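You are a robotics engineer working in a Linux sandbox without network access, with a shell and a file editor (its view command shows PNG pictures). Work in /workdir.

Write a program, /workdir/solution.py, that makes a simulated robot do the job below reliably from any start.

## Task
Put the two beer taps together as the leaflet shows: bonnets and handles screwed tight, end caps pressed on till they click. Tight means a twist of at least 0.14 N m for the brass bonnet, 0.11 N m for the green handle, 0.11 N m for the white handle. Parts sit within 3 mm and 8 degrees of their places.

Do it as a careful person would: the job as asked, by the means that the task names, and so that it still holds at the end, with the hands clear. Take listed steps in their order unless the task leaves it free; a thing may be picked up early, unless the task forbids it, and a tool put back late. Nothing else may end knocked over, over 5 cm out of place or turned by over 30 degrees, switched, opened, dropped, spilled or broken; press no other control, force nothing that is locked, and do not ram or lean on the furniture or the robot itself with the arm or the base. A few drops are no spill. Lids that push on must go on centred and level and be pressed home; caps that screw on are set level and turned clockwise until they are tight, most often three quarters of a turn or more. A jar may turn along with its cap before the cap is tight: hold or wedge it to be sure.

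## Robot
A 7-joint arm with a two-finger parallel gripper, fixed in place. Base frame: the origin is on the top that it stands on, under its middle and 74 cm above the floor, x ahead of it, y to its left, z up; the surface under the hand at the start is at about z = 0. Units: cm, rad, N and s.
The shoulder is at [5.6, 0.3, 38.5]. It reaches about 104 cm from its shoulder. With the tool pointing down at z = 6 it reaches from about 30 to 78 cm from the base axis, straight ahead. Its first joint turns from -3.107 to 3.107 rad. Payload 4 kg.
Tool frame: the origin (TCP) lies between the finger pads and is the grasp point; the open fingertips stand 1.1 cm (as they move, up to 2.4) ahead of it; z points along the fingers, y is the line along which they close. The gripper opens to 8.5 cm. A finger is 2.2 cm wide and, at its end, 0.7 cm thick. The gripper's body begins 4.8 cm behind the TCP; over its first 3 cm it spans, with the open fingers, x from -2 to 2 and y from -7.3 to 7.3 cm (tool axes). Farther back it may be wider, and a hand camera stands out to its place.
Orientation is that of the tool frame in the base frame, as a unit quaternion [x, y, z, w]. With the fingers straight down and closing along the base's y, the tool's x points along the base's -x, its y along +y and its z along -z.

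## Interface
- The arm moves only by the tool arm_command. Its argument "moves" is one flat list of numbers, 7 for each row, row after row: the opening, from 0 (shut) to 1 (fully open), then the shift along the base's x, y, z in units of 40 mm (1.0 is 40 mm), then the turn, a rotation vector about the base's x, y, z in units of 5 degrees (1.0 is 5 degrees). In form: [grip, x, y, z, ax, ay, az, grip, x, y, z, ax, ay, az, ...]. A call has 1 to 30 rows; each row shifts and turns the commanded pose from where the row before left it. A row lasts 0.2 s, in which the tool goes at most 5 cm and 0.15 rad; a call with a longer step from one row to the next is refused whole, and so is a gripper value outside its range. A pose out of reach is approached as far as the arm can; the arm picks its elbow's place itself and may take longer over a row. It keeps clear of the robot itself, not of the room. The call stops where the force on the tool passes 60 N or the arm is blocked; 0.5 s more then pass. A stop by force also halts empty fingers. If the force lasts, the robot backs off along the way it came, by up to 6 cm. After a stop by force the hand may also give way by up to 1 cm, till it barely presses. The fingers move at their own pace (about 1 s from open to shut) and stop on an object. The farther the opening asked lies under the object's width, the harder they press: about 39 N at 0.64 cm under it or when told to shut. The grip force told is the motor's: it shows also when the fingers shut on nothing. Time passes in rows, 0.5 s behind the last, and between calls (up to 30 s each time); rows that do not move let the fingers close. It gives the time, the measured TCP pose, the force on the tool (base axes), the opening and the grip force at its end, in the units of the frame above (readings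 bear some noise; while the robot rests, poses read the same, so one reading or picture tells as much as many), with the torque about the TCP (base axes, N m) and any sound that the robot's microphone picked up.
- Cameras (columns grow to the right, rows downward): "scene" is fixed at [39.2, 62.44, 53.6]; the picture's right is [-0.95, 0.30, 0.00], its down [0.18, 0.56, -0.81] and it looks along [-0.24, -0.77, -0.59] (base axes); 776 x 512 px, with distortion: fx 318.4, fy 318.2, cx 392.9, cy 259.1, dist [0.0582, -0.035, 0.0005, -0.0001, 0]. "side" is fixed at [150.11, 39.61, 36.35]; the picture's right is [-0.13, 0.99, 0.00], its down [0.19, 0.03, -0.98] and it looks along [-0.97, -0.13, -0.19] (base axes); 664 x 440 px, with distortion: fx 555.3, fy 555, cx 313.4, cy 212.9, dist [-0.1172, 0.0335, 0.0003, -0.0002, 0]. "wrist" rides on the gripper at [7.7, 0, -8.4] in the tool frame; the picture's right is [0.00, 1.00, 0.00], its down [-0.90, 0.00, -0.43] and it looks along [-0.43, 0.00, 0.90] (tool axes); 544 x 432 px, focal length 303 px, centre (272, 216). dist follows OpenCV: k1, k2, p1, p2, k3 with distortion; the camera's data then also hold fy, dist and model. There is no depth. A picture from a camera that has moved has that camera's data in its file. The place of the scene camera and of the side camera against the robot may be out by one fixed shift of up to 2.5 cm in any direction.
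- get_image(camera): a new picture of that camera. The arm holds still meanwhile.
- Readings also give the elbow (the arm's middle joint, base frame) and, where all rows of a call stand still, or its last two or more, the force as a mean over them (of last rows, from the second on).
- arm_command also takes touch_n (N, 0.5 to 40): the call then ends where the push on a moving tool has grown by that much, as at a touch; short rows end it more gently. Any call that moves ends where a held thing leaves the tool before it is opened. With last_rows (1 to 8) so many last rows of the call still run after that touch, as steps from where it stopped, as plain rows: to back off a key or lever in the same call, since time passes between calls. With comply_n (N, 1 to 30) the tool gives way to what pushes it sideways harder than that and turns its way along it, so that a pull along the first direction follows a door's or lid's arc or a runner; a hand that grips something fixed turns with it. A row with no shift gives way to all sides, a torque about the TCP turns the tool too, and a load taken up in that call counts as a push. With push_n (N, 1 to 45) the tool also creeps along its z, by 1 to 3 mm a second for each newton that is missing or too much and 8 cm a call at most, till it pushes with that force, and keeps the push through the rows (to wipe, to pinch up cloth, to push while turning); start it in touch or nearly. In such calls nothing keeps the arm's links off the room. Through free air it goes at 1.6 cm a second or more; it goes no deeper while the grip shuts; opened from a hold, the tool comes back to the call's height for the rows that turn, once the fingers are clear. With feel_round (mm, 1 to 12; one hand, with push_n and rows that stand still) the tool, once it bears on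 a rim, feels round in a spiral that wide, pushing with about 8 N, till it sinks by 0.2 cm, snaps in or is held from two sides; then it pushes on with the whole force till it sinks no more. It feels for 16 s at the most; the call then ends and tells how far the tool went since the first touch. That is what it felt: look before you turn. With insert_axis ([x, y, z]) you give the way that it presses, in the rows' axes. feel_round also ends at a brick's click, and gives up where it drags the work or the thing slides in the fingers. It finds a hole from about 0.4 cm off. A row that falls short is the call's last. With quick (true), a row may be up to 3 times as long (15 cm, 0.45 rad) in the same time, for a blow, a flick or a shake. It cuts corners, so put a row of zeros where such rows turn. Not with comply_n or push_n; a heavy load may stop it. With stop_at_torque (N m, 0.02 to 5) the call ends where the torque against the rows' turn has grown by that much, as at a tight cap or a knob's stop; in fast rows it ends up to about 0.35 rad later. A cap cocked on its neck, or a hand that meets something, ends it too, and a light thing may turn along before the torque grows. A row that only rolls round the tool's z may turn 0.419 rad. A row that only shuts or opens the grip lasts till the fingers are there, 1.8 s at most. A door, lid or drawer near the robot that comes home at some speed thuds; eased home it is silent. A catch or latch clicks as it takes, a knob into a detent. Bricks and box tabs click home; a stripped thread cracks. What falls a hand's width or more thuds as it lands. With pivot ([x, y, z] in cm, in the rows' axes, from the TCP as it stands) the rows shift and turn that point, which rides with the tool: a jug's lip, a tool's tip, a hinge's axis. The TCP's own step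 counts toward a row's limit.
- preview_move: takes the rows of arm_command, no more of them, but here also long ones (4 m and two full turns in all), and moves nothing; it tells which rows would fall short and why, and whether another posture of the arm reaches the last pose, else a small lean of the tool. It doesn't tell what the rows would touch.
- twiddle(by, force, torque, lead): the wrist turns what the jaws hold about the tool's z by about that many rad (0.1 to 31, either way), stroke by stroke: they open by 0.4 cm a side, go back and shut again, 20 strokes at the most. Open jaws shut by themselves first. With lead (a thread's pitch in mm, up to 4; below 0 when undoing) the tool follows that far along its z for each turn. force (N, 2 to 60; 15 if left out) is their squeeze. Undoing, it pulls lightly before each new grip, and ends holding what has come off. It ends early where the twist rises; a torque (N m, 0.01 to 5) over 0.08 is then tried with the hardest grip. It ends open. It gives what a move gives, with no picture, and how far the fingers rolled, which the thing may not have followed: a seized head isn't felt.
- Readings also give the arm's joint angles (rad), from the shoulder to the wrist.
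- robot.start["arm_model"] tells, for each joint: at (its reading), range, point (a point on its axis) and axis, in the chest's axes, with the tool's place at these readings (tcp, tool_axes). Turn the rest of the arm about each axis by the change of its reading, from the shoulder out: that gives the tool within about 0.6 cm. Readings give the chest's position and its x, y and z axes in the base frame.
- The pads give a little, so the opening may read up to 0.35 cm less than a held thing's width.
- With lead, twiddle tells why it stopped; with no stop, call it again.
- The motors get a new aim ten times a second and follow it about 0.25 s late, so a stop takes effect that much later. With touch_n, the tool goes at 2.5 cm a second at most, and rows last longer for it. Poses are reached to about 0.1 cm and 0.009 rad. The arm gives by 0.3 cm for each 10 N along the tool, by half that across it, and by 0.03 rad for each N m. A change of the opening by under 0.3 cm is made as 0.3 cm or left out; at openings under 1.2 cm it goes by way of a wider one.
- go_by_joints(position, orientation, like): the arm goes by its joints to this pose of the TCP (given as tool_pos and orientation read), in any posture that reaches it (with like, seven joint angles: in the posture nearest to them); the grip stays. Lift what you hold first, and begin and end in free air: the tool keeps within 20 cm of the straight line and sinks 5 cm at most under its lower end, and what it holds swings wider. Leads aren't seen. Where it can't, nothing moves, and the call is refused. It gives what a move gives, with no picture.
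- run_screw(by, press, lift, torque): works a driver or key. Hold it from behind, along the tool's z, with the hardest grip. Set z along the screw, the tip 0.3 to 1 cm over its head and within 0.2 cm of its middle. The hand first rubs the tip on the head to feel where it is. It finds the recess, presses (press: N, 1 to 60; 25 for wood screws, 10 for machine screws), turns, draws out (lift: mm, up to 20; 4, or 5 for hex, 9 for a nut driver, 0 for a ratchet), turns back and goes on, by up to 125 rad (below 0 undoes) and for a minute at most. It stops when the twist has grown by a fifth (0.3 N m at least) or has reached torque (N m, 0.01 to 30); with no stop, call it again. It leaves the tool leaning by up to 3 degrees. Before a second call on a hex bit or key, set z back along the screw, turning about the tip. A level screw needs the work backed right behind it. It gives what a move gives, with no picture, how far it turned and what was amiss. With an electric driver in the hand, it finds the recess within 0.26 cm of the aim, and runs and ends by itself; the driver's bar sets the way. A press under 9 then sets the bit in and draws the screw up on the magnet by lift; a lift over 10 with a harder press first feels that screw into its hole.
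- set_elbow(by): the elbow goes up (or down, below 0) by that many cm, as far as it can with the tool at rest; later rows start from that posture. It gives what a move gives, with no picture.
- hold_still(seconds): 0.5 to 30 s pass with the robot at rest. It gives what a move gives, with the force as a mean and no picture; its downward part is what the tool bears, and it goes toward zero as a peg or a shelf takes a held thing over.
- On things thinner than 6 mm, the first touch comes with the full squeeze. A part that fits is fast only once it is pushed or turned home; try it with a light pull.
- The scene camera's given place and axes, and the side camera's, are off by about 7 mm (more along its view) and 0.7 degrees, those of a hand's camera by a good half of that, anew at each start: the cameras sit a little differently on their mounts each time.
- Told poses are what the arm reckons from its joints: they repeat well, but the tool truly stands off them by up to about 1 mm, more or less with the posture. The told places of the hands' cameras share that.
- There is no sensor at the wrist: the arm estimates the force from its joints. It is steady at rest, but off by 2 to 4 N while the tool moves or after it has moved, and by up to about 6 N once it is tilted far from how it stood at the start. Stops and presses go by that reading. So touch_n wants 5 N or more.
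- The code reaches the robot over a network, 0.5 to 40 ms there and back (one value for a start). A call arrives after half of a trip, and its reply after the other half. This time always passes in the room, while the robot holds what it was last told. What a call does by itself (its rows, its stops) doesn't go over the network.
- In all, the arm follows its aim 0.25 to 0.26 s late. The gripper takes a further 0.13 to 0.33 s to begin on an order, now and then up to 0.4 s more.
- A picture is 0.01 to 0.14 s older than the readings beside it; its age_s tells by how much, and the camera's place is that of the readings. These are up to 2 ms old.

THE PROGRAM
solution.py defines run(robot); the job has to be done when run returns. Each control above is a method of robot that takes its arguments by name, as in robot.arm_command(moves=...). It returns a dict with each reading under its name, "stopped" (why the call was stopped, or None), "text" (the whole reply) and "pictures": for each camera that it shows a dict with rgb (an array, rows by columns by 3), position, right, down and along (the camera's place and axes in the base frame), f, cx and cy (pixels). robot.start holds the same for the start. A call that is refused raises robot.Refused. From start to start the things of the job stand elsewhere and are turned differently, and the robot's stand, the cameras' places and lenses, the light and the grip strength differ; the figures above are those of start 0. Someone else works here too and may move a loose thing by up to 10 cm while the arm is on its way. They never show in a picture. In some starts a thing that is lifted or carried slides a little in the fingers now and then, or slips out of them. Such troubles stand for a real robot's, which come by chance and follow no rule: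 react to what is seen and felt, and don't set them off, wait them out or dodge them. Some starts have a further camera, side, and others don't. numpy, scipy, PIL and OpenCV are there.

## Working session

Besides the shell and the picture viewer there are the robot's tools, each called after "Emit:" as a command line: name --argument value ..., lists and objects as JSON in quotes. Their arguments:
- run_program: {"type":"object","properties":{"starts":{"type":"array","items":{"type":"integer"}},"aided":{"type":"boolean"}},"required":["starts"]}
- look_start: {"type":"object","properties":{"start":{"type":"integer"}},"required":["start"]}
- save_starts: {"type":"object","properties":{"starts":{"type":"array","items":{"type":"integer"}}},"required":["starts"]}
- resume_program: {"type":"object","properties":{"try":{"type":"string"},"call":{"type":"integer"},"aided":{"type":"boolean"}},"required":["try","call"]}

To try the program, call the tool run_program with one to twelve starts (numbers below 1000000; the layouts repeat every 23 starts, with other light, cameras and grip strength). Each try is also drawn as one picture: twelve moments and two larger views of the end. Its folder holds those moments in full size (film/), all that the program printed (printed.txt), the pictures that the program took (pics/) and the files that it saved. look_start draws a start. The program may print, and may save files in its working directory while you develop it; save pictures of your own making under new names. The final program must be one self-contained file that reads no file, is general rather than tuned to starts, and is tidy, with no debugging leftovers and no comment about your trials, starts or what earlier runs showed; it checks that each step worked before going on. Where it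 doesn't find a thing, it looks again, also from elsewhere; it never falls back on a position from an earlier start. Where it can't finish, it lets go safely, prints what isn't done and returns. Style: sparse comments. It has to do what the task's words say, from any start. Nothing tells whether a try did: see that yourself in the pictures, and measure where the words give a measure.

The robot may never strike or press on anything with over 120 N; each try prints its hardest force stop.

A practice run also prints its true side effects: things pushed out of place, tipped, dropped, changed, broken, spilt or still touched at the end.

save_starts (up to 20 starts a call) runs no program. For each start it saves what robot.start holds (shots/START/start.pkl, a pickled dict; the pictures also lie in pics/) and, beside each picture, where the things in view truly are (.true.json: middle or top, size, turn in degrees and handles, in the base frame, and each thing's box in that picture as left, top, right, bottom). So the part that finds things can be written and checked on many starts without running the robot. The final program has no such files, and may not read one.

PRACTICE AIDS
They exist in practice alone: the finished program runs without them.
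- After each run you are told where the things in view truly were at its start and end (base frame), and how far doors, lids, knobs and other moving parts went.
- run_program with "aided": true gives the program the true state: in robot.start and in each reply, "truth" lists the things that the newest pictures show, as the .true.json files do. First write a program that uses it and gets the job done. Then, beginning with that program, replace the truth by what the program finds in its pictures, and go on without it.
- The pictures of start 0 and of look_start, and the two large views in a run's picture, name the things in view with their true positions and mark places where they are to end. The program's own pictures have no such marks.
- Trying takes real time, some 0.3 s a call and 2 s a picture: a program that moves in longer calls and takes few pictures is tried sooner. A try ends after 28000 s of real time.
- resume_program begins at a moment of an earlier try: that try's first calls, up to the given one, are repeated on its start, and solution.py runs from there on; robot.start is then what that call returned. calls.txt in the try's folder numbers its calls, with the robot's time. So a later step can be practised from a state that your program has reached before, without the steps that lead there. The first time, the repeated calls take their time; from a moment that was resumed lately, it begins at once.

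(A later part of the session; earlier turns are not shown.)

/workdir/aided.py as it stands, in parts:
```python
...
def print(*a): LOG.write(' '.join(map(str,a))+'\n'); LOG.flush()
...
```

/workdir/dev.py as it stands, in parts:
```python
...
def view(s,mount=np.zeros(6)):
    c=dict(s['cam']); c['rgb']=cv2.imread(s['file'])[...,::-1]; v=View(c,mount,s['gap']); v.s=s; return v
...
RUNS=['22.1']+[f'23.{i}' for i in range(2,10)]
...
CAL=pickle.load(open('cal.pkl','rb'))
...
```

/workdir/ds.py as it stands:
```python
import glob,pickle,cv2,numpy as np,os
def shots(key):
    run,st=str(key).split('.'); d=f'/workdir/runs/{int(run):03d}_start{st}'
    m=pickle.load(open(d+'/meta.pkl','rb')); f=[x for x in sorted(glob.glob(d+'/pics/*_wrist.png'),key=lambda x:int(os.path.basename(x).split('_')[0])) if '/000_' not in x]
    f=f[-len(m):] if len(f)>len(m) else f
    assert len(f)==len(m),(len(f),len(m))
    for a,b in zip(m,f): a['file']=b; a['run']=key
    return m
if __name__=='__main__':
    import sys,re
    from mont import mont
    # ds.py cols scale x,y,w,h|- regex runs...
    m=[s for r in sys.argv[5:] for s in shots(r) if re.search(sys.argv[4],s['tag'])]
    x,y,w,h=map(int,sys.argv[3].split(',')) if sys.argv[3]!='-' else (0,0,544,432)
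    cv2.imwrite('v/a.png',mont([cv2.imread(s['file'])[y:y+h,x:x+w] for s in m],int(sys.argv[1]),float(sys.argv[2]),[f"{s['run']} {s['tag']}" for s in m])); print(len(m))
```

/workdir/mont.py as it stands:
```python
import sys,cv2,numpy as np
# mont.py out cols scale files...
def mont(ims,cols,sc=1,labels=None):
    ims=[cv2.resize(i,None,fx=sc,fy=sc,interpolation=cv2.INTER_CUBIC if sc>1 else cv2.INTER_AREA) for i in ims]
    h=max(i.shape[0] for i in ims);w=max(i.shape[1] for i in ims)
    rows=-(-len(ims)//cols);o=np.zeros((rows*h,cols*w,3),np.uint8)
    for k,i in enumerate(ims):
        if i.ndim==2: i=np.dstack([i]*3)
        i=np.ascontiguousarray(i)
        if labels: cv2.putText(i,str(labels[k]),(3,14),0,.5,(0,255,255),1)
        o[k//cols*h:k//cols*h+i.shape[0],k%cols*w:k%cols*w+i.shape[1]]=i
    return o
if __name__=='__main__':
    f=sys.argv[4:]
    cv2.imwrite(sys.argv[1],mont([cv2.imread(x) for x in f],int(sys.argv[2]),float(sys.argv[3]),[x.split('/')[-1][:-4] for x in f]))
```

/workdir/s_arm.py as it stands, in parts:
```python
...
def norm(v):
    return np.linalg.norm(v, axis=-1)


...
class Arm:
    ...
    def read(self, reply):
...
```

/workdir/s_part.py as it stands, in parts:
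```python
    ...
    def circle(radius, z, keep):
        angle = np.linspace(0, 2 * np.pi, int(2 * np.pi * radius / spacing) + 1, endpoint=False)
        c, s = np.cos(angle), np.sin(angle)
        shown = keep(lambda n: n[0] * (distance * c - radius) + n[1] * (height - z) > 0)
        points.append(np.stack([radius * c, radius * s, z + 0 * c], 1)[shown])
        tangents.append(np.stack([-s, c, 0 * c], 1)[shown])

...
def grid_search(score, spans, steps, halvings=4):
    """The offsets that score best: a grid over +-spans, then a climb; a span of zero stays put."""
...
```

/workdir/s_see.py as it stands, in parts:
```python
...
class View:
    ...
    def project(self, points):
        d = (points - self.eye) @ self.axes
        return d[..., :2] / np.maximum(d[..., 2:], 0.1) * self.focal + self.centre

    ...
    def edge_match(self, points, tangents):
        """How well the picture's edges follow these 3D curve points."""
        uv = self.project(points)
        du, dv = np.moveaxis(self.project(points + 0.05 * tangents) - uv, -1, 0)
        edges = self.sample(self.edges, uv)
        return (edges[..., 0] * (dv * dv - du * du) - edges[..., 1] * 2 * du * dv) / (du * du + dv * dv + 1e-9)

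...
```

```bash
cd /workdir; cut -c1-210 runs/025_start0/log.txt | grep -v 'grip ->' | head -150
```

```text
    find_plate -> (P(50.13 12.47 42.0) 0.79)  cpu 0.7
    find_plate -> (P(66.62 30.51 45.0) 0.78)  cpu 0.7
    find_plate -> (P(32.12 -7.54 30.0) 0.87)  cpu 0.7
  find_plates -> ((view view view) {P(50.13 12.47 42.0) P(66.62 30.51 45.0) P(32.12 -7.54 30.0)})  
  fit_plates -> ({P(49.35 12.74 42.3) P(65.70 30.30 45.0) P(31.80 -7.03 30.4)} [-0.2   0.03  1.1  -0.34 -0.24 -0.42] {349 296 294})  cpu 0.3
survey -> None (P(49.35 12.74 42.3) P(65.70 30.30 45.0) P(31.80 -7.03 30.4) [-0.2   0.03  1.1  -0.34 -0.24 -0.42]) 
feel_stems -> None [array([-5.01, -0.51]), array([ 4.99, -0.51])] 
== drip pan call 31 t 55.5
    fit_wire -> ([ 34.97 -12.67   0.76] rv[ 0.49  0.13 30.54] 1.62)  cpu 1.1
  find_tray -> ([ 34.97 -12.67   0.76] rv[ 0.49  0.13 30.54] (view view))  TRUE [35.0, -12.7, 2.1] y30.0 t0 rel [-6.46 -1.01 16.94]
  grasp_tray -> None  TRUE [35.0, -12.7, 2.1] y31.0 t0 rel [-0.01 -4.19  1.78]
    #45 arm {'touch_n': 6} [56.    5.52  4.39] F [-0.7, 0.0, 1.3] gap 0.27   stopped in row 8: the force on the tool changed by as much as was aske 
    #47 arm {'touch_n': 5} [56.1   5.34  4.1 ] F [-2.7, 0.3, -1.4] gap 0.27   stopped in row 3: the force on the tool changed by as much as was aske 
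  set_tray_down -> None  TRUE [53.3, 8.4, 2.3] y42.0 t0 rel [-0.01 -4.14  1.81]
    fit_wire -> ([53.23  8.49  0.92] rv[ 0.52  0.07 42.47] 1.80)  cpu 0.9
  find_tray -> ([53.23  8.49  0.92] rv[ 0.52  0.07 42.47] (view view))  TRUE [53.3, 8.4, 2.3] y42.0 t0 rel [-6.52 -1.25 16.77]
  fit_plates -> ({P(49.39 12.78 42.2)} [-0.2   0.03  1.1  -0.34 -0.24 -0.42] {76})  cpu 0.1
fit_tray -> None  TRUE [53.3, 8.4, 2.3] y42.0 t0 rel [-6.52 -1.25 16.77]
== drip grid call 53 t 87.3
    fit_wire -> ([28.7  -1.94  2.16] rv[-1.38 -0.24 30.54] 1.37)  cpu 1.0
  find_tray -> ([28.7  -1.94  2.16] rv[-1.38 -0.24 30.54] (view view))  TRUE [28.7, -1.9, 3.1] y30.0 t0 rel [-6.61 -1.05 15.93]
  grasp_tray -> None  TRUE [28.8, -1.9, 3.1] y31.0 t0 rel [-3.17 -0.06  3.15]
    #66 arm {'touch_n': 6} [55.82  5.65  6.05] F [0.2, -0.6, 2.3] gap 2.19   stopped in row 8: the force on the tool changed by as much as was aske 
    #68 arm {'touch_n': 5} [56.05  5.45  6.05] F [-1.1, -1.8, 1.6] gap 2.19   stopped in row 3: the force on the tool changed by as much as was aske 
  set_tray_down -> None  TRUE [53.4, 8.4, 4.0] y43.0 t4 rel [-3.3  -0.04  3.  ]
    fit_wire -> ([53.3   8.39  2.77] rv[ 3.01  1.44 42.58] 1.69)  cpu 1.4
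  find_tray -> ([53.3   8.39  2.77] rv[ 3.01  1.44 42.58] (view view))  TRUE [53.4, 8.4, 3.8] y43.0 t0 rel [-6.61 -1.38 15.29]
  fit_plates -> ({P(49.21 12.63 42.3)} [-0.2   0.03  1.1  -0.34 -0.24 -0.42] {101})  cpu 0.0
  grasp_tray -> None  TRUE [53.4, 8.4, 3.8] y42.0 t0 rel [-3.38 -0.08  3.07]
    #83 arm {'touch_n': 6} [55.7   5.54  6.4 ] F [0.0, -1.3, 1.1] gap 2.19   stopped in row 7: the force on the tool changed by as much as was aske 
    #85 arm {'touch_n': 5} [55.89  5.39  5.96] F [-1.8, -0.8, 3.9] gap 2.19    
  set_tray_down -> None  TRUE [53.2, 8.4, 3.9] y42.0 t1 rel [-3.38 -0.07  3.01]
    fit_wire -> ([53.22  8.38  2.73] rv[ 3.43  1.05 42.05] 1.81)  cpu 1.2
  find_tray -> ([53.22  8.38  2.73] rv[ 3.43  1.05 42.05] (view view))  TRUE [53.3, 8.4, 3.8] y42.0 t0 rel [-6.68 -1.4  15.24]
  fit_plates -> ({P(49.26 12.66 42.4)} [-0.2   0.03  1.1  -0.34 -0.24 -0.42] {100})  cpu 0.0
  grasp_tray -> None  TRUE [53.3, 8.4, 3.8] y42.0 t0 rel [-3.4  -0.1   3.08]
    #97 arm {} [55.65  5.49  8.05] F [0.7, -0.4, 0.3] gap 1.41   stopped in row 2: the held thing left the tool; the commanded pose is  
  !! set_tray_down Slipped it slipped out of the fingers TRUE [53.3, 8.4, 3.8] y42.0 t0 rel [-2.51 -0.27  5.07]
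    fit_wire -> ([53.28  8.3   2.69] rv[-0.02  0.4  42.2 ] 1.67)  cpu 1.0
  find_tray -> ([53.28  8.3   2.69] rv[-0.02  0.4  42.2 ] (view view))  TRUE [53.3, 8.4, 3.8] y42.0 t0 rel [-6.67 -1.36 15.25]
  fit_plates -> ({P(49.31 12.60 42.4)} [-0.2   0.03  1.1  -0.34 -0.24 -0.42] {93})  cpu 0.0
fit_tray -> None  TRUE [53.3, 8.4, 3.8] y42.0 t0 rel [-6.67 -1.36 15.25]
== first seal call 103 t 153.6
    fit_shape -> ([67.67 18.03  1.  ] 1.85)  cpu 0.0
  pick -> [-0.07  0.    2.47]  TRUE [67.5, 18.1, 1.4] y45.0 t0 rel [-0.21 -0.07  2.07]
      fit_shape -> ([45.97  8.96 24.59] 1.57)  cpu 0.0
      fit_shape -> ([45.81  8.79 24.27] 1.77)  cpu 0.0
    look_at_held -> True hold [-0.27  0.    2.79] foot 24.27 TRUE [45.9, 8.9, 25.0] y71.0 t0 rel [-0.13 -0.01  2.06]
    #115 arm {'touch_n': 7} [46.22  9.18 24.4 ] F [-0.5, 0.1, 1.4] gap 1.77   stopped in row 7: the force on the tool changed by as much as was aske 
  thread -> False hold [-0.27  0.    2.79] foot 21.61 TRUE [46.1, 9.1, 22.3] y71.0 t0 rel [-0.14 -0.01  2.1 ]
    #119 arm {'touch_n': 18} [46.    9.   24.95] F [-0.4, -0.8, 1.9] gap 1.23   stopped in row 7: the force on the tool changed by as much as was aske 
  feel_top -> 22.55  TRUE [46.1, 9.1, 22.0] y71.0 t1 rel [0.18 0.01 3.94]
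    work_down -> None  TRUE [46.1, 9.1, 18.1] y47.0 t0 rel [ 0.15 -0.09  2.31]
  drive -> True hold [0.   0.   2.47] foot 17.94 TRUE [46.1, 9.1, 18.1] y47.0 t0 rel [ 0.15 -0.09  2.31]
    #132 arm {'touch_n': 18} [45.94  8.89 20.91] F [-0.3, -1.1, 2.1] gap 1.23   stopped in row 9: the force on the tool changed by as much as was aske 
  feel_top -> 18.51  TRUE [46.1, 9.1, 18.1] y47.0 t0 rel [ 0.23 -0.02  3.8 ]
assemble -> None  TRUE [46.1, 9.1, 18.1] y47.0 t0 rel [ 0.23 -0.02  3.8 ]
== second seal call 134 t 198.4
    fit_shape -> ([71.1  21.59  1.  ] 1.87)  cpu 0.0
  pick -> [0.06 0.   2.44]  TRUE [71.0, 21.7, 1.4] y46.0 t0 rel [ 0.01 -0.09  2.04]
      fit_shape -> ([53.42 15.76 24.55] 1.48)  cpu 0.0
      fit_shape -> ([53.31 15.66 24.34] 1.54)  cpu 0.0
    look_at_held -> False hold [0.08 0.   2.44] foot 24.55 TRUE [53.4, 15.7, 25.0] y70.0 t0 rel [0.04 0.   1.99]
    #146 arm {'touch_n': 7} [53.44 15.7  24.46] F [1.3, 1.4, -0.1] gap 1.77   stopped in row 6: the force on the tool changed by as much as was aske 
      fit_shape -> ([53.61 16.01 24.71] 1.04)  cpu 0.0
      fit_shape -> ([53.29 15.65 24.15] 1.49)  cpu 0.0
    look_at_held -> False hold [ 0.5  -0.    2.06] foot 24.71 TRUE [53.3, 15.7, 24.8] y70.0 t1 rel [ 0.06 -0.04  1.97]
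    #151 arm {'touch_n': 7} [53.04 15.46 24.79] F [-0.7, -1.8, 3.2] gap 1.77   stopped in row 5: the force on the tool changed by as much as was aske 
    #152 arm {'push_n': 10, 'feel_round': 3} [53.26 15.72 24.25] F [1.0, 0.9, 0.2] gap 1.77   stopped in row 6: it sank and bears again, or is held from two sides;  
      fit_shape -> ([53.21 15.57 24.6 ] 1.24)  cpu 0.0
      fit_shape -> ([53.03 15.39 24.28] 1.35)  cpu 0.0
    look_at_held -> True hold [-0.04 -0.    2.7 ] foot 24.28 TRUE [53.1, 15.5, 25.0] y70.0 t2 rel [ 0.11 -0.03  1.98]
    #157 arm {'touch_n': 7} [53.39 15.73 24.49] F [0.8, 1.1, 0.0] gap 1.77   stopped in row 7: the force on the tool changed by as much as was aske 
  thread -> False hold [-0.04 -0.    2.7 ] foot 21.79 TRUE [53.5, 15.8, 22.5] y71.0 t2 rel [0.08 0.02 1.99]
    #161 arm {'touch_n': 18} [53.41 15.74 25.01] F [-0.9, 0.2, 1.5] gap 1.17   stopped in row 8: the force on the tool changed by as much as was aske 
  feel_top -> 22.61  TRUE [53.5, 15.8, 22.2] y70.0 t1 rel [0.19 0.05 3.84]
    work_down -> None  TRUE [53.5, 15.8, 18.2] y96.0 t1 rel [0.15 0.03 2.05]
  drive -> True hold [0.   0.   2.47] foot 17.78 TRUE [53.5, 15.8, 18.2] y96.0 t1 rel [0.15 0.03 2.05]
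    #175 arm {'touch_n': 18} [53.39 15.66 20.99] F [-1.4, -0.6, 2.9] gap 1.23   stopped in row 8: the force on the tool changed by as much as was aske 
  feel_top -> 18.59  TRUE [53.5, 15.8, 18.2] y96.0 t1 rel [ 0.11 -0.03  3.72]
assemble -> None  TRUE [53.5, 15.8, 18.2] y96.0 t1 rel [ 0.11 -0.03  3.72]
== first friction ring call 177 t 268.3
    fit_shape -> ([74.57 25.14  1.  ] 1.67)  cpu 0.0
  pick -> [-0.01 -0.    2.48]  TRUE [74.6, 25.1, 1.4] y45.0 t0 rel [0.03 0.01 2.08]
      fit_shape -> ([46.06  9.09 24.54] 1.03)  cpu 0.0
      fit_shape -> ([45.98  9.01 24.38] 1.03)  cpu 0.0
    look_at_held -> False hold [ 0.06 -0.    2.49] foot 24.54 TRUE [46.0, 9.0, 25.0] y88.0 t0 rel [0.05 0.01 2.03]
    #189 arm {'touch_n': 7} [45.85  8.84 23.54] F [0.2, 0.7, 2.0] gap 1.77   stopped in row 9: the force on the tool changed by as much as was aske 
  thread -> True hold [ 0.06 -0.    2.49] foot 21.06 TRUE [45.9, 9.0, 21.5] y68.0 t1 rel [ 0.03 -0.08  2.04]
    #190 arm {'push_n': 10, 'feel_round': 2} [45.89  8.86 20.93] F [-1.8, -0.3, 2.9] gap 1.77   stopped in row 6: it sank and bears again, or is held from two sides;  
  drive -> True hold [ 0.06 -0.    2.49] foot 18.45 TRUE [46.0, 9.0, 18.9] y68.0 t0 rel [ 0.07 -0.02  2.04]
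    #194 arm {'touch_n': 18} [46.01  9.04 21.71] F [-0.7, 1.2, 2.6] gap 1.17   stopped in row 8: the force on the tool changed by as much as was aske 
  feel_top -> 19.31  TRUE [46.0, 9.0, 18.9] y68.0 t0 rel [0.01 0.02 3.78]
assemble -> None  TRUE [46.0, 9.0, 18.9] y68.0 t0 rel [0.01 0.02 3.78]
== second friction ring call 196 t 296.3
    fit_shape -> ([78.1  28.65  1.  ] 1.70)  cpu 0.0
  pick -> [-0.11  0.    2.63]  TRUE [78.1, 28.7, 1.4] y45.0 t0 rel [-0.02  0.01  2.24]
      fit_shape -> ([53.41 15.78 24.62] 1.18)  cpu 0.0
      fit_shape -> ([53.36 15.74 24.48] 1.18)  cpu 0.0
    look_at_held -> False hold [-0.03  0.    2.64] foot 24.62 TRUE [53.3, 15.7, 25.0] y66.0 t0 rel [-0.01 -0.03  2.26]
    #208 arm {'touch_n': 7} [53.03 15.38 21.14] F [-1.8, 0.4, 1.9] gap 1.8   stopped in row 18: the force on the tool changed by as much as was ask 
  thread -> True hold [-0.03  0.    2.64] foot 18.54 TRUE [53.4, 15.7, 18.9] y66.0 t0 rel [0.05 0.   2.29]
  drive -> True hold [-0.03  0.    2.64] foot 18.54 TRUE [53.4, 15.7, 18.9] y66.0 t0 rel [0.05 0.   2.29]
    #212 arm {'touch_n': 18} [53.33 15.7  21.74] F [-1.3, -0.2, 3.8] gap 1.17   stopped in row 8: the force on the tool changed by as much as was aske 
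  feel_top -> 19.34  TRUE [53.4, 15.7, 18.9] y66.0 t1 rel [0.04 0.03 3.84]
assemble -> None  TRUE [53.4, 15.7, 18.9] y66.0 t1 rel [0.04 0.03 3.84]
== first bonnet call 214 t 323.3
    fit_shape -> ([60.91 28.24  1.  ] 1.79)  cpu 0.0
  pick -> [ 0.01 -0.    3.15]  TRUE [60.8, 28.3, 2.4] y45.0 t0 rel [-0.11 -0.04  1.75]
      fit_shape -> ([46.02  8.97 24.67] 1.27)  cpu 0.0
      fit_shape -> ([45.78  8.75 24.36] 1.71)  cpu 0.0
    look_at_held -> True hold [-0.12  0.    3.46] foot 24.36 TRUE [45.8, 8.8, 26.1] y132.0 t0 rel [-0.08 -0.02  1.72]
    #226 arm {'touch_n': 7} [46.12  9.09 21.87] F [-0.6, -0.9, 0.5] gap 3.0   stopped in row 19: the force on the tool changed by as much as was ask 
  thread -> False hold [-0.12  0.    3.46] foot 18.41 TRUE [46.1, 9.1, 20.1] y132.0 t0 rel [-0.   -0.02  1.77]
    #230 arm {'touch_n': 18} [46.03  8.96 22.63] F [-1.2, -0.8, 2.7] gap 1.2   stopped in row 11: the force on the tool changed by as much as was ask 
  feel_top -> 20.23  TRUE [46.0, 9.0, 18.8] y131.0 t0 rel [ 0.06 -0.02  4.84]
      #236 twi {} [46.07  8.96 20.19] F [0.5, 1.6, 0.6] gap 4.47 16.93   
      #237 twi {} [46.    9.03 20.15] F [-0.1, -0.6, -0.1] gap 4.47 1.78  the twist at the wrist rose to the torque asked for 
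    screw -> True  TRUE [46.0, 9.0, 18.4] y133.0 t0 rel [0.04 0.   1.75]
  drive -> True hold [0.   0.   3.13] foot 17.02 TRUE [46.0, 9.0, 18.4] y133.0 t0 rel [0.04 0.   1.75]
    #241 arm {'touch_n': 18} [45.97  8.96 22.22] F [0.4, 0.3, 2.5] gap 1.17   stopped in row 8: the force on the tool changed by as much as was aske 
  feel_top -> 19.82  TRUE [46.0, 9.0, 18.4] y133.0 t0 rel [0.02 0.05 4.78]
assemble -> None  TRUE [46.0, 9.0, 18.4] y133.0 t0 rel [0.02 0.05 4.78]
== second bonnet call 243 t 460.8
    fit_shape -> ([67.96 35.51  1.  ] 1.78)  cpu 0.0
  pick -> [-0.06 -0.    3.09]  TRUE [68.0, 35.5, 2.4] y45.0 t0 rel [-0.02 -0.11  1.69]
      fit_shape -> ([53.48 15.86 24.64] 1.02)  cpu 0.0
      fit_shape -> ([53.3 15.7 24.3] 1.43)  cpu 0.0
    look_at_held -> True hold [-0.12  0.    3.43] foot 24.30 TRUE [53.4, 15.8, 26.0] y133.0 t0 rel [0.01 0.01 1.73]
    #255 arm {'touch_n': 7} [53.43 15.79 21.81] F [-0.4, -0.1, 2.5] gap 3.0   stopped in row 19: the force on the tool changed by as much as was ask 
  thread -> False hold [-0.12  0.    3.43] foot 18.38 TRUE [53.4, 15.8, 20.1] y133.0 t0 rel [-0.01 -0.02  1.71]
    #259 arm {'touch_n': 18} [53.43 15.77 22.65] F [-1.5, -0.4, 3.4] gap 1.2   stopped in row 10: the force on the tool changed by as much as was ask 
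  feel_top -> 20.25  TRUE [53.4, 15.8, 18.8] y134.0 t0 rel [ 0.07 -0.02  4.82]
      #265 twi {} [53.38 15.77 20.34] F [0.6, -1.2, 0.4] gap 4.47 16.581   
      #266 twi {} [53.36 15.74 20.27] F [-0.7, -1.1, 0.6] gap 4.47 2.077  the twist at the wrist rose to the torque asked for 
    screw -> True  TRUE [53.4, 15.8, 18.4] y136.0 t0 rel [-0.06 -0.06  1.87]
  drive -> True hold [0.   0.   3.13] foot 17.14 TRUE [53.4, 15.8, 18.4] y136.0 t0 rel [-0.06 -0.06  1.87]
    #270 arm {'touch_n': 18} [53.32 15.71 22.2 ] F [-0.6, -0.3, 3.7] gap 1.17   stopped in row 8: the force on the tool changed by as much as was aske 
  feel_top -> 19.80  TRUE [53.4, 15.8, 18.4] y136.0 t0 rel [ 0.11 -0.01  4.74]
assemble -> None  TRUE [53.4, 15.8, 18.4] y136.0 t0 rel [ 0.11 -0.01  4.74]
== first collar call 272 t 597.4
    fit_shape -> ([63.65 21.91  1.  ] 1.24)  cpu 0.0
  pick -> [ 0.01 -0.    2.49]  TRUE [63.6, 22.0, 1.7] y45.0 t0 rel [-0.01 -0.11  1.79]
      fit_shape -> ([46.03  9.1  24.58] 1.24)  cpu 0.0
      fit_shape -> ([45.92  8.99 24.37] 1.31)  cpu 0.0
    look_at_held -> False hold [ 0.07 -0.    2.49] foot 24.58 TRUE [45.9, 9.0, 25.3] y66.0 t0 rel [-0.04 -0.02  1.77]
    #284 arm {'touch_n': 7} [46.    9.02 22.24] F [-0.6, -1.0, 1.6] gap 1.89   stopped in row 14: the force on the tool changed by as much as was ask 
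  thread -> True hold [ 0.07 -0.    2.49] foot 19.75 TRUE [46.0, 9.0, 20.5] y67.0 t0 rel [-0.01  0.02  1.74]
  drive -> True hold [ 0.07 -0.    2.49] foot 19.75 TRUE [46.0, 9.0, 20.5] y67.0 t0 rel [-0.01  0.02  1.74]
    #288 arm {'touch_n': 18} [46.04  9.08 23.57] F [-1.3, 0.2, 2.2] gap 1.17   stopped in row 8: the force on the tool changed by as much as was aske 
```

```bash
cd /workdir && for s in 0 10; do sed -n '/== orange cap/,$p' runs/025_start$s/log.txt | cut -c1-210; done
```

```text
== orange cap call 358 t 899.3
    fit_shape -> ([70.66 28.97  1.  ] 1.52)  cpu 0.0
  pick -> [-0.    0.    2.46]  TRUE [70.7, 29.0, 1.9] y45.0 t0 rel [0.05 0.03 1.56]
      fit_shape -> ([46.07  9.07 31.5 ] 1.31)  cpu 0.0
      fit_shape -> ([45.97  8.99 31.32] 1.51)  cpu 0.0
    look_at_held -> False hold [0.05 0.   2.46] foot 31.50 TRUE [46.0, 9.1, 32.5] y63.0 t0 rel [ 0.08 -0.08  1.46]
    #370 arm {'touch_n': 7} [46.    8.97 31.29] F [0.8, -0.5, 4.4] gap 3.0   stopped in row 7: the force on the tool changed by as much as was aske 
      #371 arm {'push_n': 20} [46.01  8.98 31.25] F [-3.5, -1.7, 19.7] gap 3.0    
      #372 arm {'push_n': 32} [46.    9.04 30.82] F [-4.0, -1.9, 27.9] gap 3.0  HEARD snap  
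    click -> True  TRUE [46.0, 9.0, 29.6] y64.0 t0 rel [-0.04  0.03  1.22]
  thread -> True hold [0.05 0.   2.46] foot 28.36 TRUE [46.0, 9.0, 29.6] y64.0 t0 rel [-0.04  0.03  1.22]
    click -> True  TRUE [46.0, 9.0, 29.6] y64.0 t0 rel [-0.04  0.03  1.22]
  drive -> True hold [0.05 0.   2.46] foot 28.36 TRUE [46.0, 9.0, 29.6] y64.0 t0 rel [-0.04  0.03  1.22]
    #376 arm {'touch_n': 18} [46.04  8.98 32.98] F [-0.1, -0.4, 3.8] gap 0.0   stopped in row 5: the force on the tool changed by as much as was aske 
    #377 arm {} [45.96  8.95 33.92] F [-0.7, -0.8, -0.9] gap 0.0   stopped in row 1: the held thing left the tool; the commanded pose is  
  !! feel_top Slipped it slipped out of the fingers TRUE [46.0, 9.0, 29.6] y65.0 t0 rel [0.1  0.   4.32]
    fit_shape -> ([70.03 29.37  1.  ] 0.13)  cpu 0.0
  !! pick Trouble the orange cap is not on the board TRUE [46.0, 9.0, 29.6] y65.0 t0 rel [-30.68   8.19 -19.11]
!! assemble Trouble the orange cap is not on the board TRUE [46.0, 9.0, 29.6] y65.0 t0 rel [-30.68   8.19 -19.11]
withdraw -> None  TRUE [46.0, 9.0, 29.6] y65.0 t0 rel [-24.17   8.14   9.82]
== orange cap call 400 t 987.8
    fit_shape -> ([70.65 29.12  1.  ] 1.65)  cpu 0.0
  pick -> [-0.02  0.    2.44]  TRUE [70.7, 29.1, 1.9] y45.0 t0 rel [0.02 0.06 1.54]
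      fit_shape -> ([46.91  5.3  31.57] 1.58)  cpu 0.0
      fit_shape -> ([46.89  5.28 31.53] 1.59)  cpu 0.0
    look_at_held -> False hold [-0.01  0.    2.44] foot 31.57 TRUE [46.9, 5.2, 32.5] y72.0 t0 rel [-0.07  0.05  1.51]
    #412 arm {'touch_n': 7} [46.89  5.26 31.34] F [0.7, -0.3, 1.3] gap 3.0   stopped in row 6: the force on the tool changed by as much as was aske 
      #413 arm {'push_n': 20} [46.92  5.27 31.19] F [-3.6, -2.4, 18.6] gap 3.0  HEARD snap  
    click -> True  TRUE [46.9, 5.2, 29.6] y72.0 t0 rel [-0.07  0.02  1.59]
  thread -> True hold [-0.01  0.    2.44] foot 28.75 TRUE [46.9, 5.2, 29.6] y72.0 t0 rel [-0.07  0.02  1.59]
    click -> True  TRUE [46.9, 5.2, 29.6] y72.0 t0 rel [-0.07  0.02  1.59]
  drive -> True hold [-0.01  0.    2.44] foot 28.75 TRUE [46.9, 5.2, 29.6] y72.0 t0 rel [-0.07  0.02  1.59]
    #417 arm {'touch_n': 18} [46.84  5.28 32.94] F [1.5, -1.2, 1.4] gap 0.0   stopped in row 5: the force on the tool changed by as much as was aske 
  feel_top -> 30.57  TRUE [46.9, 5.2, 29.6] y72.0 t0 rel [-0.02  0.1   4.32]
assemble -> None  TRUE [46.9, 5.2, 29.6] y72.0 t0 rel [-0.02  0.1   4.32]
== blue cap call 419 t 1013.8
    fit_shape -> ([74.16 32.65  1.  ] 1.56)  cpu 0.0
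  pick -> [ 0.03 -0.    2.57]  TRUE [74.2, 32.6, 1.9] y45.0 t0 rel [0.15 0.04 1.68]
      fit_shape -> ([53.11 13.08 31.62] 1.63)  cpu 0.0
      fit_shape -> ([53.08 13.05 31.55] 1.65)  cpu 0.0
    look_at_held -> False hold [0.03 0.   2.57] foot 31.62 TRUE [53.1, 13.0, 32.5] y71.0 t0 rel [0.08 0.04 1.69]
    #431 arm {'touch_n': 7} [52.97 12.81 31.43] F [1.0, 1.2, 2.2] gap 3.0   stopped in row 7: the force on the tool changed by as much as was aske 
      #432 arm {'push_n': 20} [52.98 12.82 31.39] F [-4.7, -0.8, 20.7] gap 3.0    
      #433 arm {'push_n': 32} [53.06 12.95 30.2 ] F [-1.7, 0.0, 22.7] gap 2.95  HEARD snap  
    click -> True  TRUE [53.1, 13.0, 29.6] y71.0 t0 rel [-0.02  0.    0.6 ]
  thread -> True hold [0.03 0.   2.57] foot 27.65 TRUE [53.1, 13.0, 29.6] y71.0 t0 rel [-0.02  0.    0.6 ]
    click -> True  TRUE [53.1, 13.0, 29.6] y71.0 t0 rel [-0.02  0.    0.6 ]
  drive -> True hold [0.03 0.   2.57] foot 27.65 TRUE [53.1, 13.0, 29.6] y71.0 t0 rel [-0.02  0.    0.6 ]
    #437 arm {'touch_n': 18} [52.97 12.91 31.61] F [2.5, -0.5, -0.2] gap 3.0   stopped in row 4: the force on the tool changed by as much as was aske 
  feel_top -> 29.24  TRUE [53.1, 13.1, 29.6] y71.0 t0 rel [0.24 0.02 2.01]
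    fit_shape -> ([75.23 33.33  1.  ] 0.29)  cpu 0.0
  !! pick Trouble the blue cap is not on the board TRUE [53.1, 13.1, 29.6] y71.0 t0 rel [-24.85   8.55 -21.92]
!! assemble Trouble the blue cap is not on the board TRUE [53.1, 13.1, 29.6] y71.0 t0 rel [-24.85   8.55 -21.92]
withdraw -> None  TRUE [53.1, 13.1, 29.6] y71.0 t0 rel [-20.37   8.69   8.7 ]
```

```bash
cd /workdir && cat > t9.py <<'EOF'
from dev import *
ims=[]
for r in ('23.3','23.4','23.8','23.2'):
    m=[s for s in shots(r) if s['tag'] in('survey','calib')]; v=view(m[0],CAL[r][1]); s=m[0]
    im=np.median([cv2.imread(s['file']) for s in m],0).astype(np.uint8); im=(255*(im/255.)**.6).astype(np.uint8)
    print(r,(v.told_eye-s['pos'])@s['axes'],s['cam']['f'],CAL[r][1],s['gap'])
    for side,x0 in((-1,90),(1,344)):
        o=cv2.resize(im[245:375,x0:x0+110],None,fx=4,fy=4,interpolation=cv2.INTER_CUBIC)
        g=4.26; z=1.1
        for a,b in(((1.1,g,z),(1.1,g+.7,z)),((1.1,g,z),(-1.1,g,z)),((-1.1,g,z),(-1.1,g,z-3.7)),((1.1,g,z),(1.1,g,z-3.7)),((1.1,g+.7,z),(1.1,g+.7,z-3.7)),((1.1,g,z-3.7),(-1.1,g,z-3.7))):
            P=np.linspace(a,b,12)*[1,side,1]; uv=(v.project(s['pos']+P@s['axes'].T)-[x0,245]+.5)*4-.5
            for p in uv: cv2.circle(o,tuple(p.round().astype(int)),1,(0,0,255),-1)
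        ims.append(o)
cv2.imwrite('v/a.png',mont(ims,4))
EOF
python3 t9.py
```

```text
23.3 [ 7.68 -0.03 -8.5 ] 302.6 [ 0.04  0.25 -0.65  0.28  0.02 -0.37] 8.51
23.4 [ 7.64  0.07 -8.49] 302.6 [-0.47  0.22  0.68 -0.5   0.1  -0.04] 8.51
23.8 [ 7.72  0.02 -8.46] 302.6 [-0.04 -0.04  0.91 -0.12  0.69 -0.26] 8.5
23.2 [ 7.71  0.04 -8.44] 302.6 [ 0.11 -0.37 -0.22  0.05 -0.17 -0.17] 8.52
```

View /workdir/v/a.png

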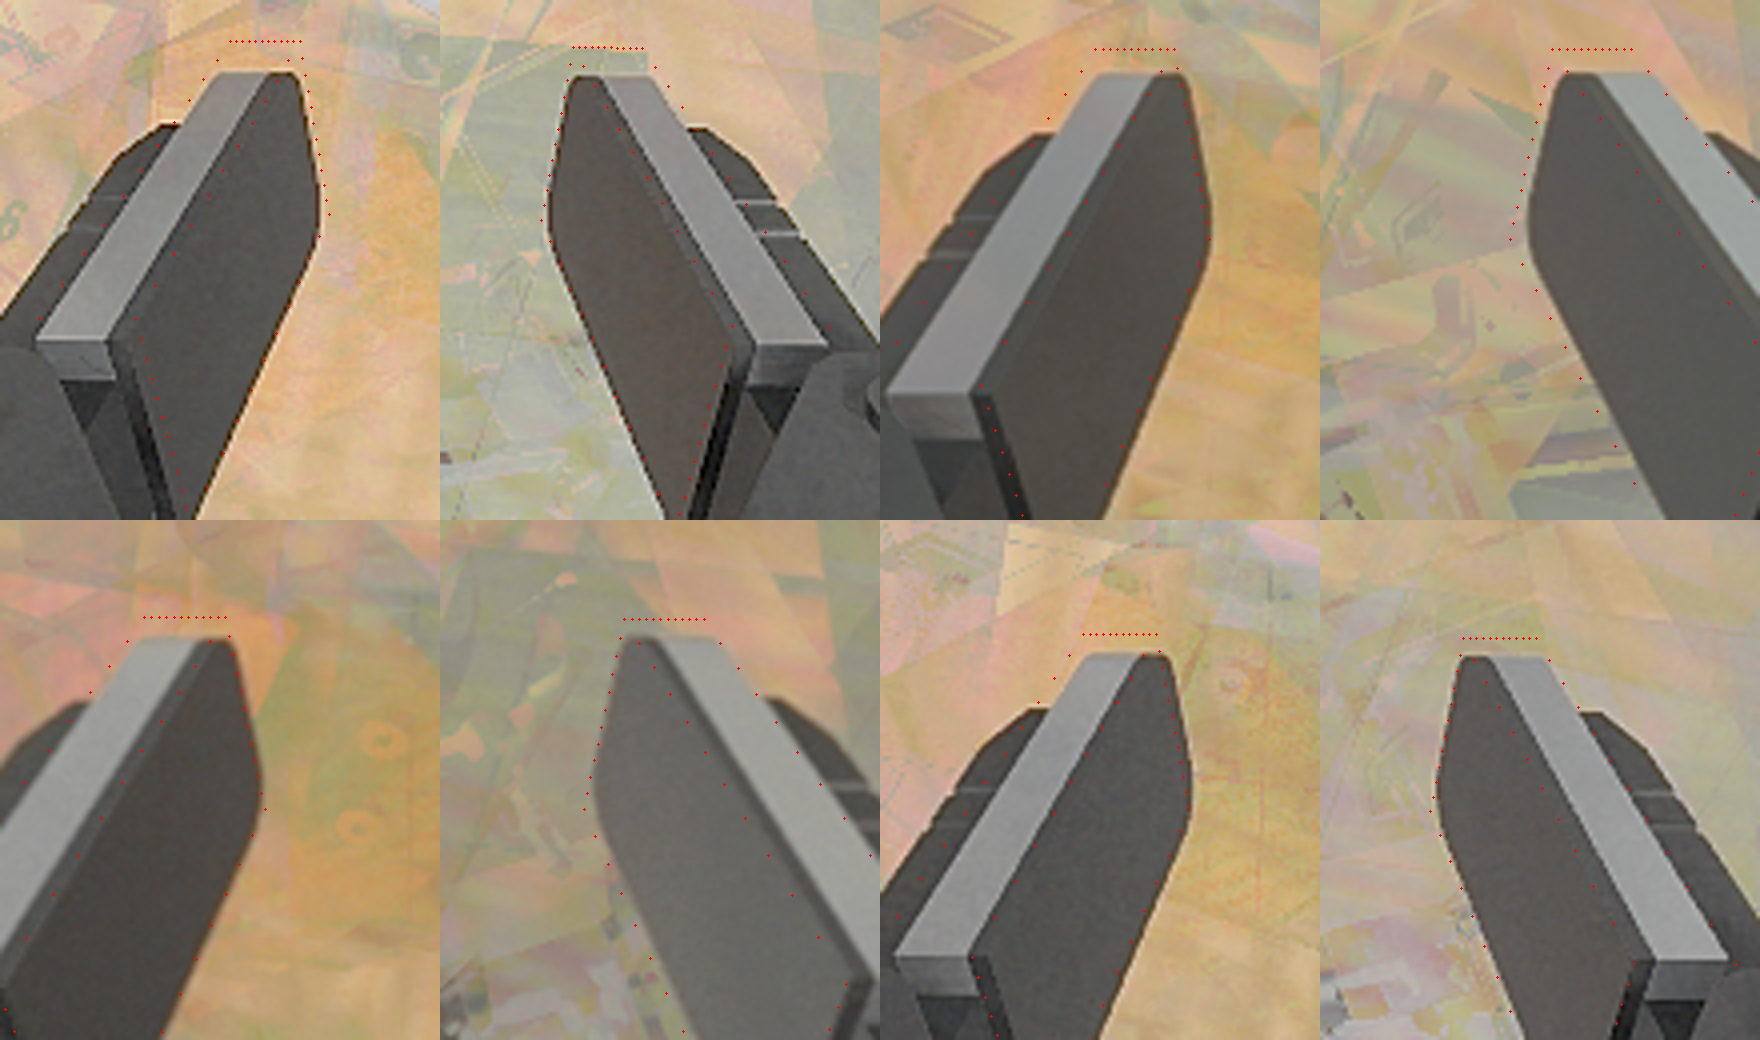

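```bash
cd /workdir && cat > t9.py <<'EOF'
from dev import *
for r in ('23.3','23.4','23.8','23.2'):
    m=shots(r); E=np.array([(np.array(s['cam']['position'])-s['pos'])@s['axes'] for s in m]); A=np.array([Rotation.from_matrix(s['axes'].T@np.stack([s['cam'][k] for k in('right','down','along')],1)).as_euler('zyx',degrees=True) for s in m])
    print(r,E.mean(0).round(3).tolist(),E.std(0).round(3).tolist(),A.mean(0),A.std(0))
print(m[3]['cam'],m[3]['pos'].tolist())
EOF
python3 t9.py
```

```text
23.3 [7.7, -0.018, -8.471] [0.029, 0.021, 0.018] [ 89.99 -25.55   0.01] [0.04 0.05 0.07]
23.4 [7.662, 0.03, -8.474] [0.033, 0.028, 0.022] [ 90.06 -25.45  -0.01] [0.05 0.06 0.07]
23.8 [7.691, 0.041, -8.476] [0.027, 0.029, 0.017] [ 89.99 -25.45  -0.01] [0.06 0.05 0.06]
23.2 [7.684, 0.024, -8.469] [0.024, 0.022, 0.017] [ 90.03 -25.44  -0.  ] [0.06 0.05 0.06]
{'position': array([44.36, 15.6 , 40.48]), 'right': array([0.59, 0.81, 0.  ]), 'down': array([ 0.73, -0.53,  0.43]), 'along': array([ 0.35, -0.25, -0.9 ]), 'f': 302.6, 'cx': 272.0, 'cy': 216.0, 'age_s': 0.024} [50.62, 11.09, 32.06]
```

```bash
cd /workdir && cat > t9.py <<'EOF'
from dev import *
D=[]
for r in RUNS+['24.1','24.5','24.8'][:0]:
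    D.append([view(s,CAL[r][1]) for s in shots(r) if s['tag'] in('survey','calib')])
def wire(x):
    za,zb,yi,yd,ye,zf,xt,xb=x; rows=[]
    for a,b,n in(((xt,yi+.1,za),(xt,ye-.1,za),8),((xt-.4,yi,zb),(xb+.4,yi,zb),8),((xb,yi,zb-.4),(xb,yi,zb-2.6),8),((xt,yd,za-.3),(xt,yd,zf+.3),8),((xt,ye,za-.2),(xt,ye,zf+.3),8),((xt,yd+.1,zf),(xt,ye-.1,zf),8)):
        for side in(1,-1):
            A,B=np.array(a)*[1,side,1],np.array(b)*[1,side,1]; rows+=[[*p,*(B-A)/norm(B-A)] for p in np.linspace(A,B,n)]
    return np.array(rows)
def score(vs,W,sh): return sum(v.edge_match(v.s['pos']+(W[:,:3]+sh[:,None])@v.s['axes'].T,W[:,3:]@v.s['axes'].T).mean(1) for v in vs)/len(vs)
def fit(vs,W,sp=.4): return grid_search(lambda t:score(vs,W,t),[sp]*3,[.08]*3)
x=np.array([.85,1.,4.26,4.42,4.96,-2.65,1.1,-1.1])
for it in range(5):
    S=[fit(vs,wire(x)) for vs in D]; sh=np.array([s[0] for s in S]); m=sh.mean(0)
    print(x,m,sh.std(0),np.array([s[1] for s in S]))
    x[[0,1,5]]+=m[2]; x[[6,7]]+=m[0]; sh-=m*[1,0,1]
    for k in range(8):
        c=[x+np.eye(8)[k]*d for d in np.arange(-.2,.21,.01)]
        x=max(c,key=lambda y:sum(score(vs,wire(y),s[None])[0] for vs,s in zip(D,sh)))
print(sh); print(x.round(2).tolist())
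EOF
time python3 t9.py
```

```text
[ 0.85  1.    4.26  4.42  4.96 -2.65  1.1  -1.1 ] [-0.07  0.04  0.04] [0.03 0.04 0.04] [1.57 1.75 1.69 1.34 1.51 1.43 1.53 1.48 1.53]
[ 0.83  1.09  4.28  4.44  4.95 -2.61  1.03 -1.15] [-0.01  0.04  0.02] [0.03 0.04 0.05] [1.7  1.86 1.84 1.42 1.58 1.49 1.63 1.53 1.63]
[ 0.84  1.13  4.28  4.44  4.96 -2.6   1.02 -1.15] [-0.    0.04 -0.  ] [0.03 0.04 0.05] [1.71 1.87 1.84 1.43 1.58 1.51 1.64 1.54 1.64]
[ 0.84  1.13  4.28  4.44  4.96 -2.6   1.02 -1.15] [-0.    0.04  0.  ] [0.03 0.04 0.04] [1.71 1.87 1.84 1.43 1.58 1.51 1.64 1.54 1.64]
[ 0.84  1.13  4.28  4.44  4.96 -2.6   1.02 -1.15] [-0.    0.04  0.  ] [0.03 0.04 0.04] [1.71 1.87 1.84 1.43 1.58 1.51 1.64 1.54 1.64]
[[-0.01 -0.02 -0.01]
 [-0.06  0.04  0.1 ]
 [-0.02  0.01 -0.05]
 [ 0.03  0.06 -0.01]
 [-0.03  0.06 -0.01]
 [ 0.05  0.11  0.  ]
 [-0.    0.07 -0.01]
 [ 0.03  0.05  0.03]
 [ 0.01 -0.01 -0.06]]
[0.84, 1.13, 4.28, 4.44, 4.96, -2.6, 1.01, -1.16]
real	0m22.916s
user	0m22.720s
sys	0m0.360s
```

```bash
cd /workdir && cat > t10.py <<'EOF'
from dev import *
exec(open('t9.py').read().split('x=np.array([.85')[0].split("calib')])")[1])
x=[0.84, 1.13, 4.28, 4.44, 4.96, -2.6, 1.085, -1.085]
for r in('25.0','25.10'):
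    m=shots(r); mount=m[10]['mount']; vs=[view(s,mount) for s in m[:7]]; print(r,mount,fit(vs,wire(x),.6),m[0]['cam']['f'])
    print([((np.array(s['cam']['position'])-s['pos'])@s['axes']).round(2).tolist() for s in m[:3]])
EOF
python3 t10.py; python3 ds.py 4 1 - 'survey' 25.0
```

```text
25.0 [-0.2   0.03  1.1  -0.34 -0.24 -0.42] (array([-0.03, -0.03,  0.24]), np.float64(1.8760445194183524)) 302.6
[[7.71, 0.03, -8.47], [7.7, 0.03, -8.47], [7.68, 0.03, -8.46]]
25.10 [ 0.08  0.2  -0.09 -0.04  0.16  0.05] (array([-0.04, -0.01,  0.  ]), np.float64(1.4203334999581787)) 302.6
[[7.76, -0.02, -8.45], [7.75, 0.02, -8.48], [7.76, 0.04, -8.45]]
7
```

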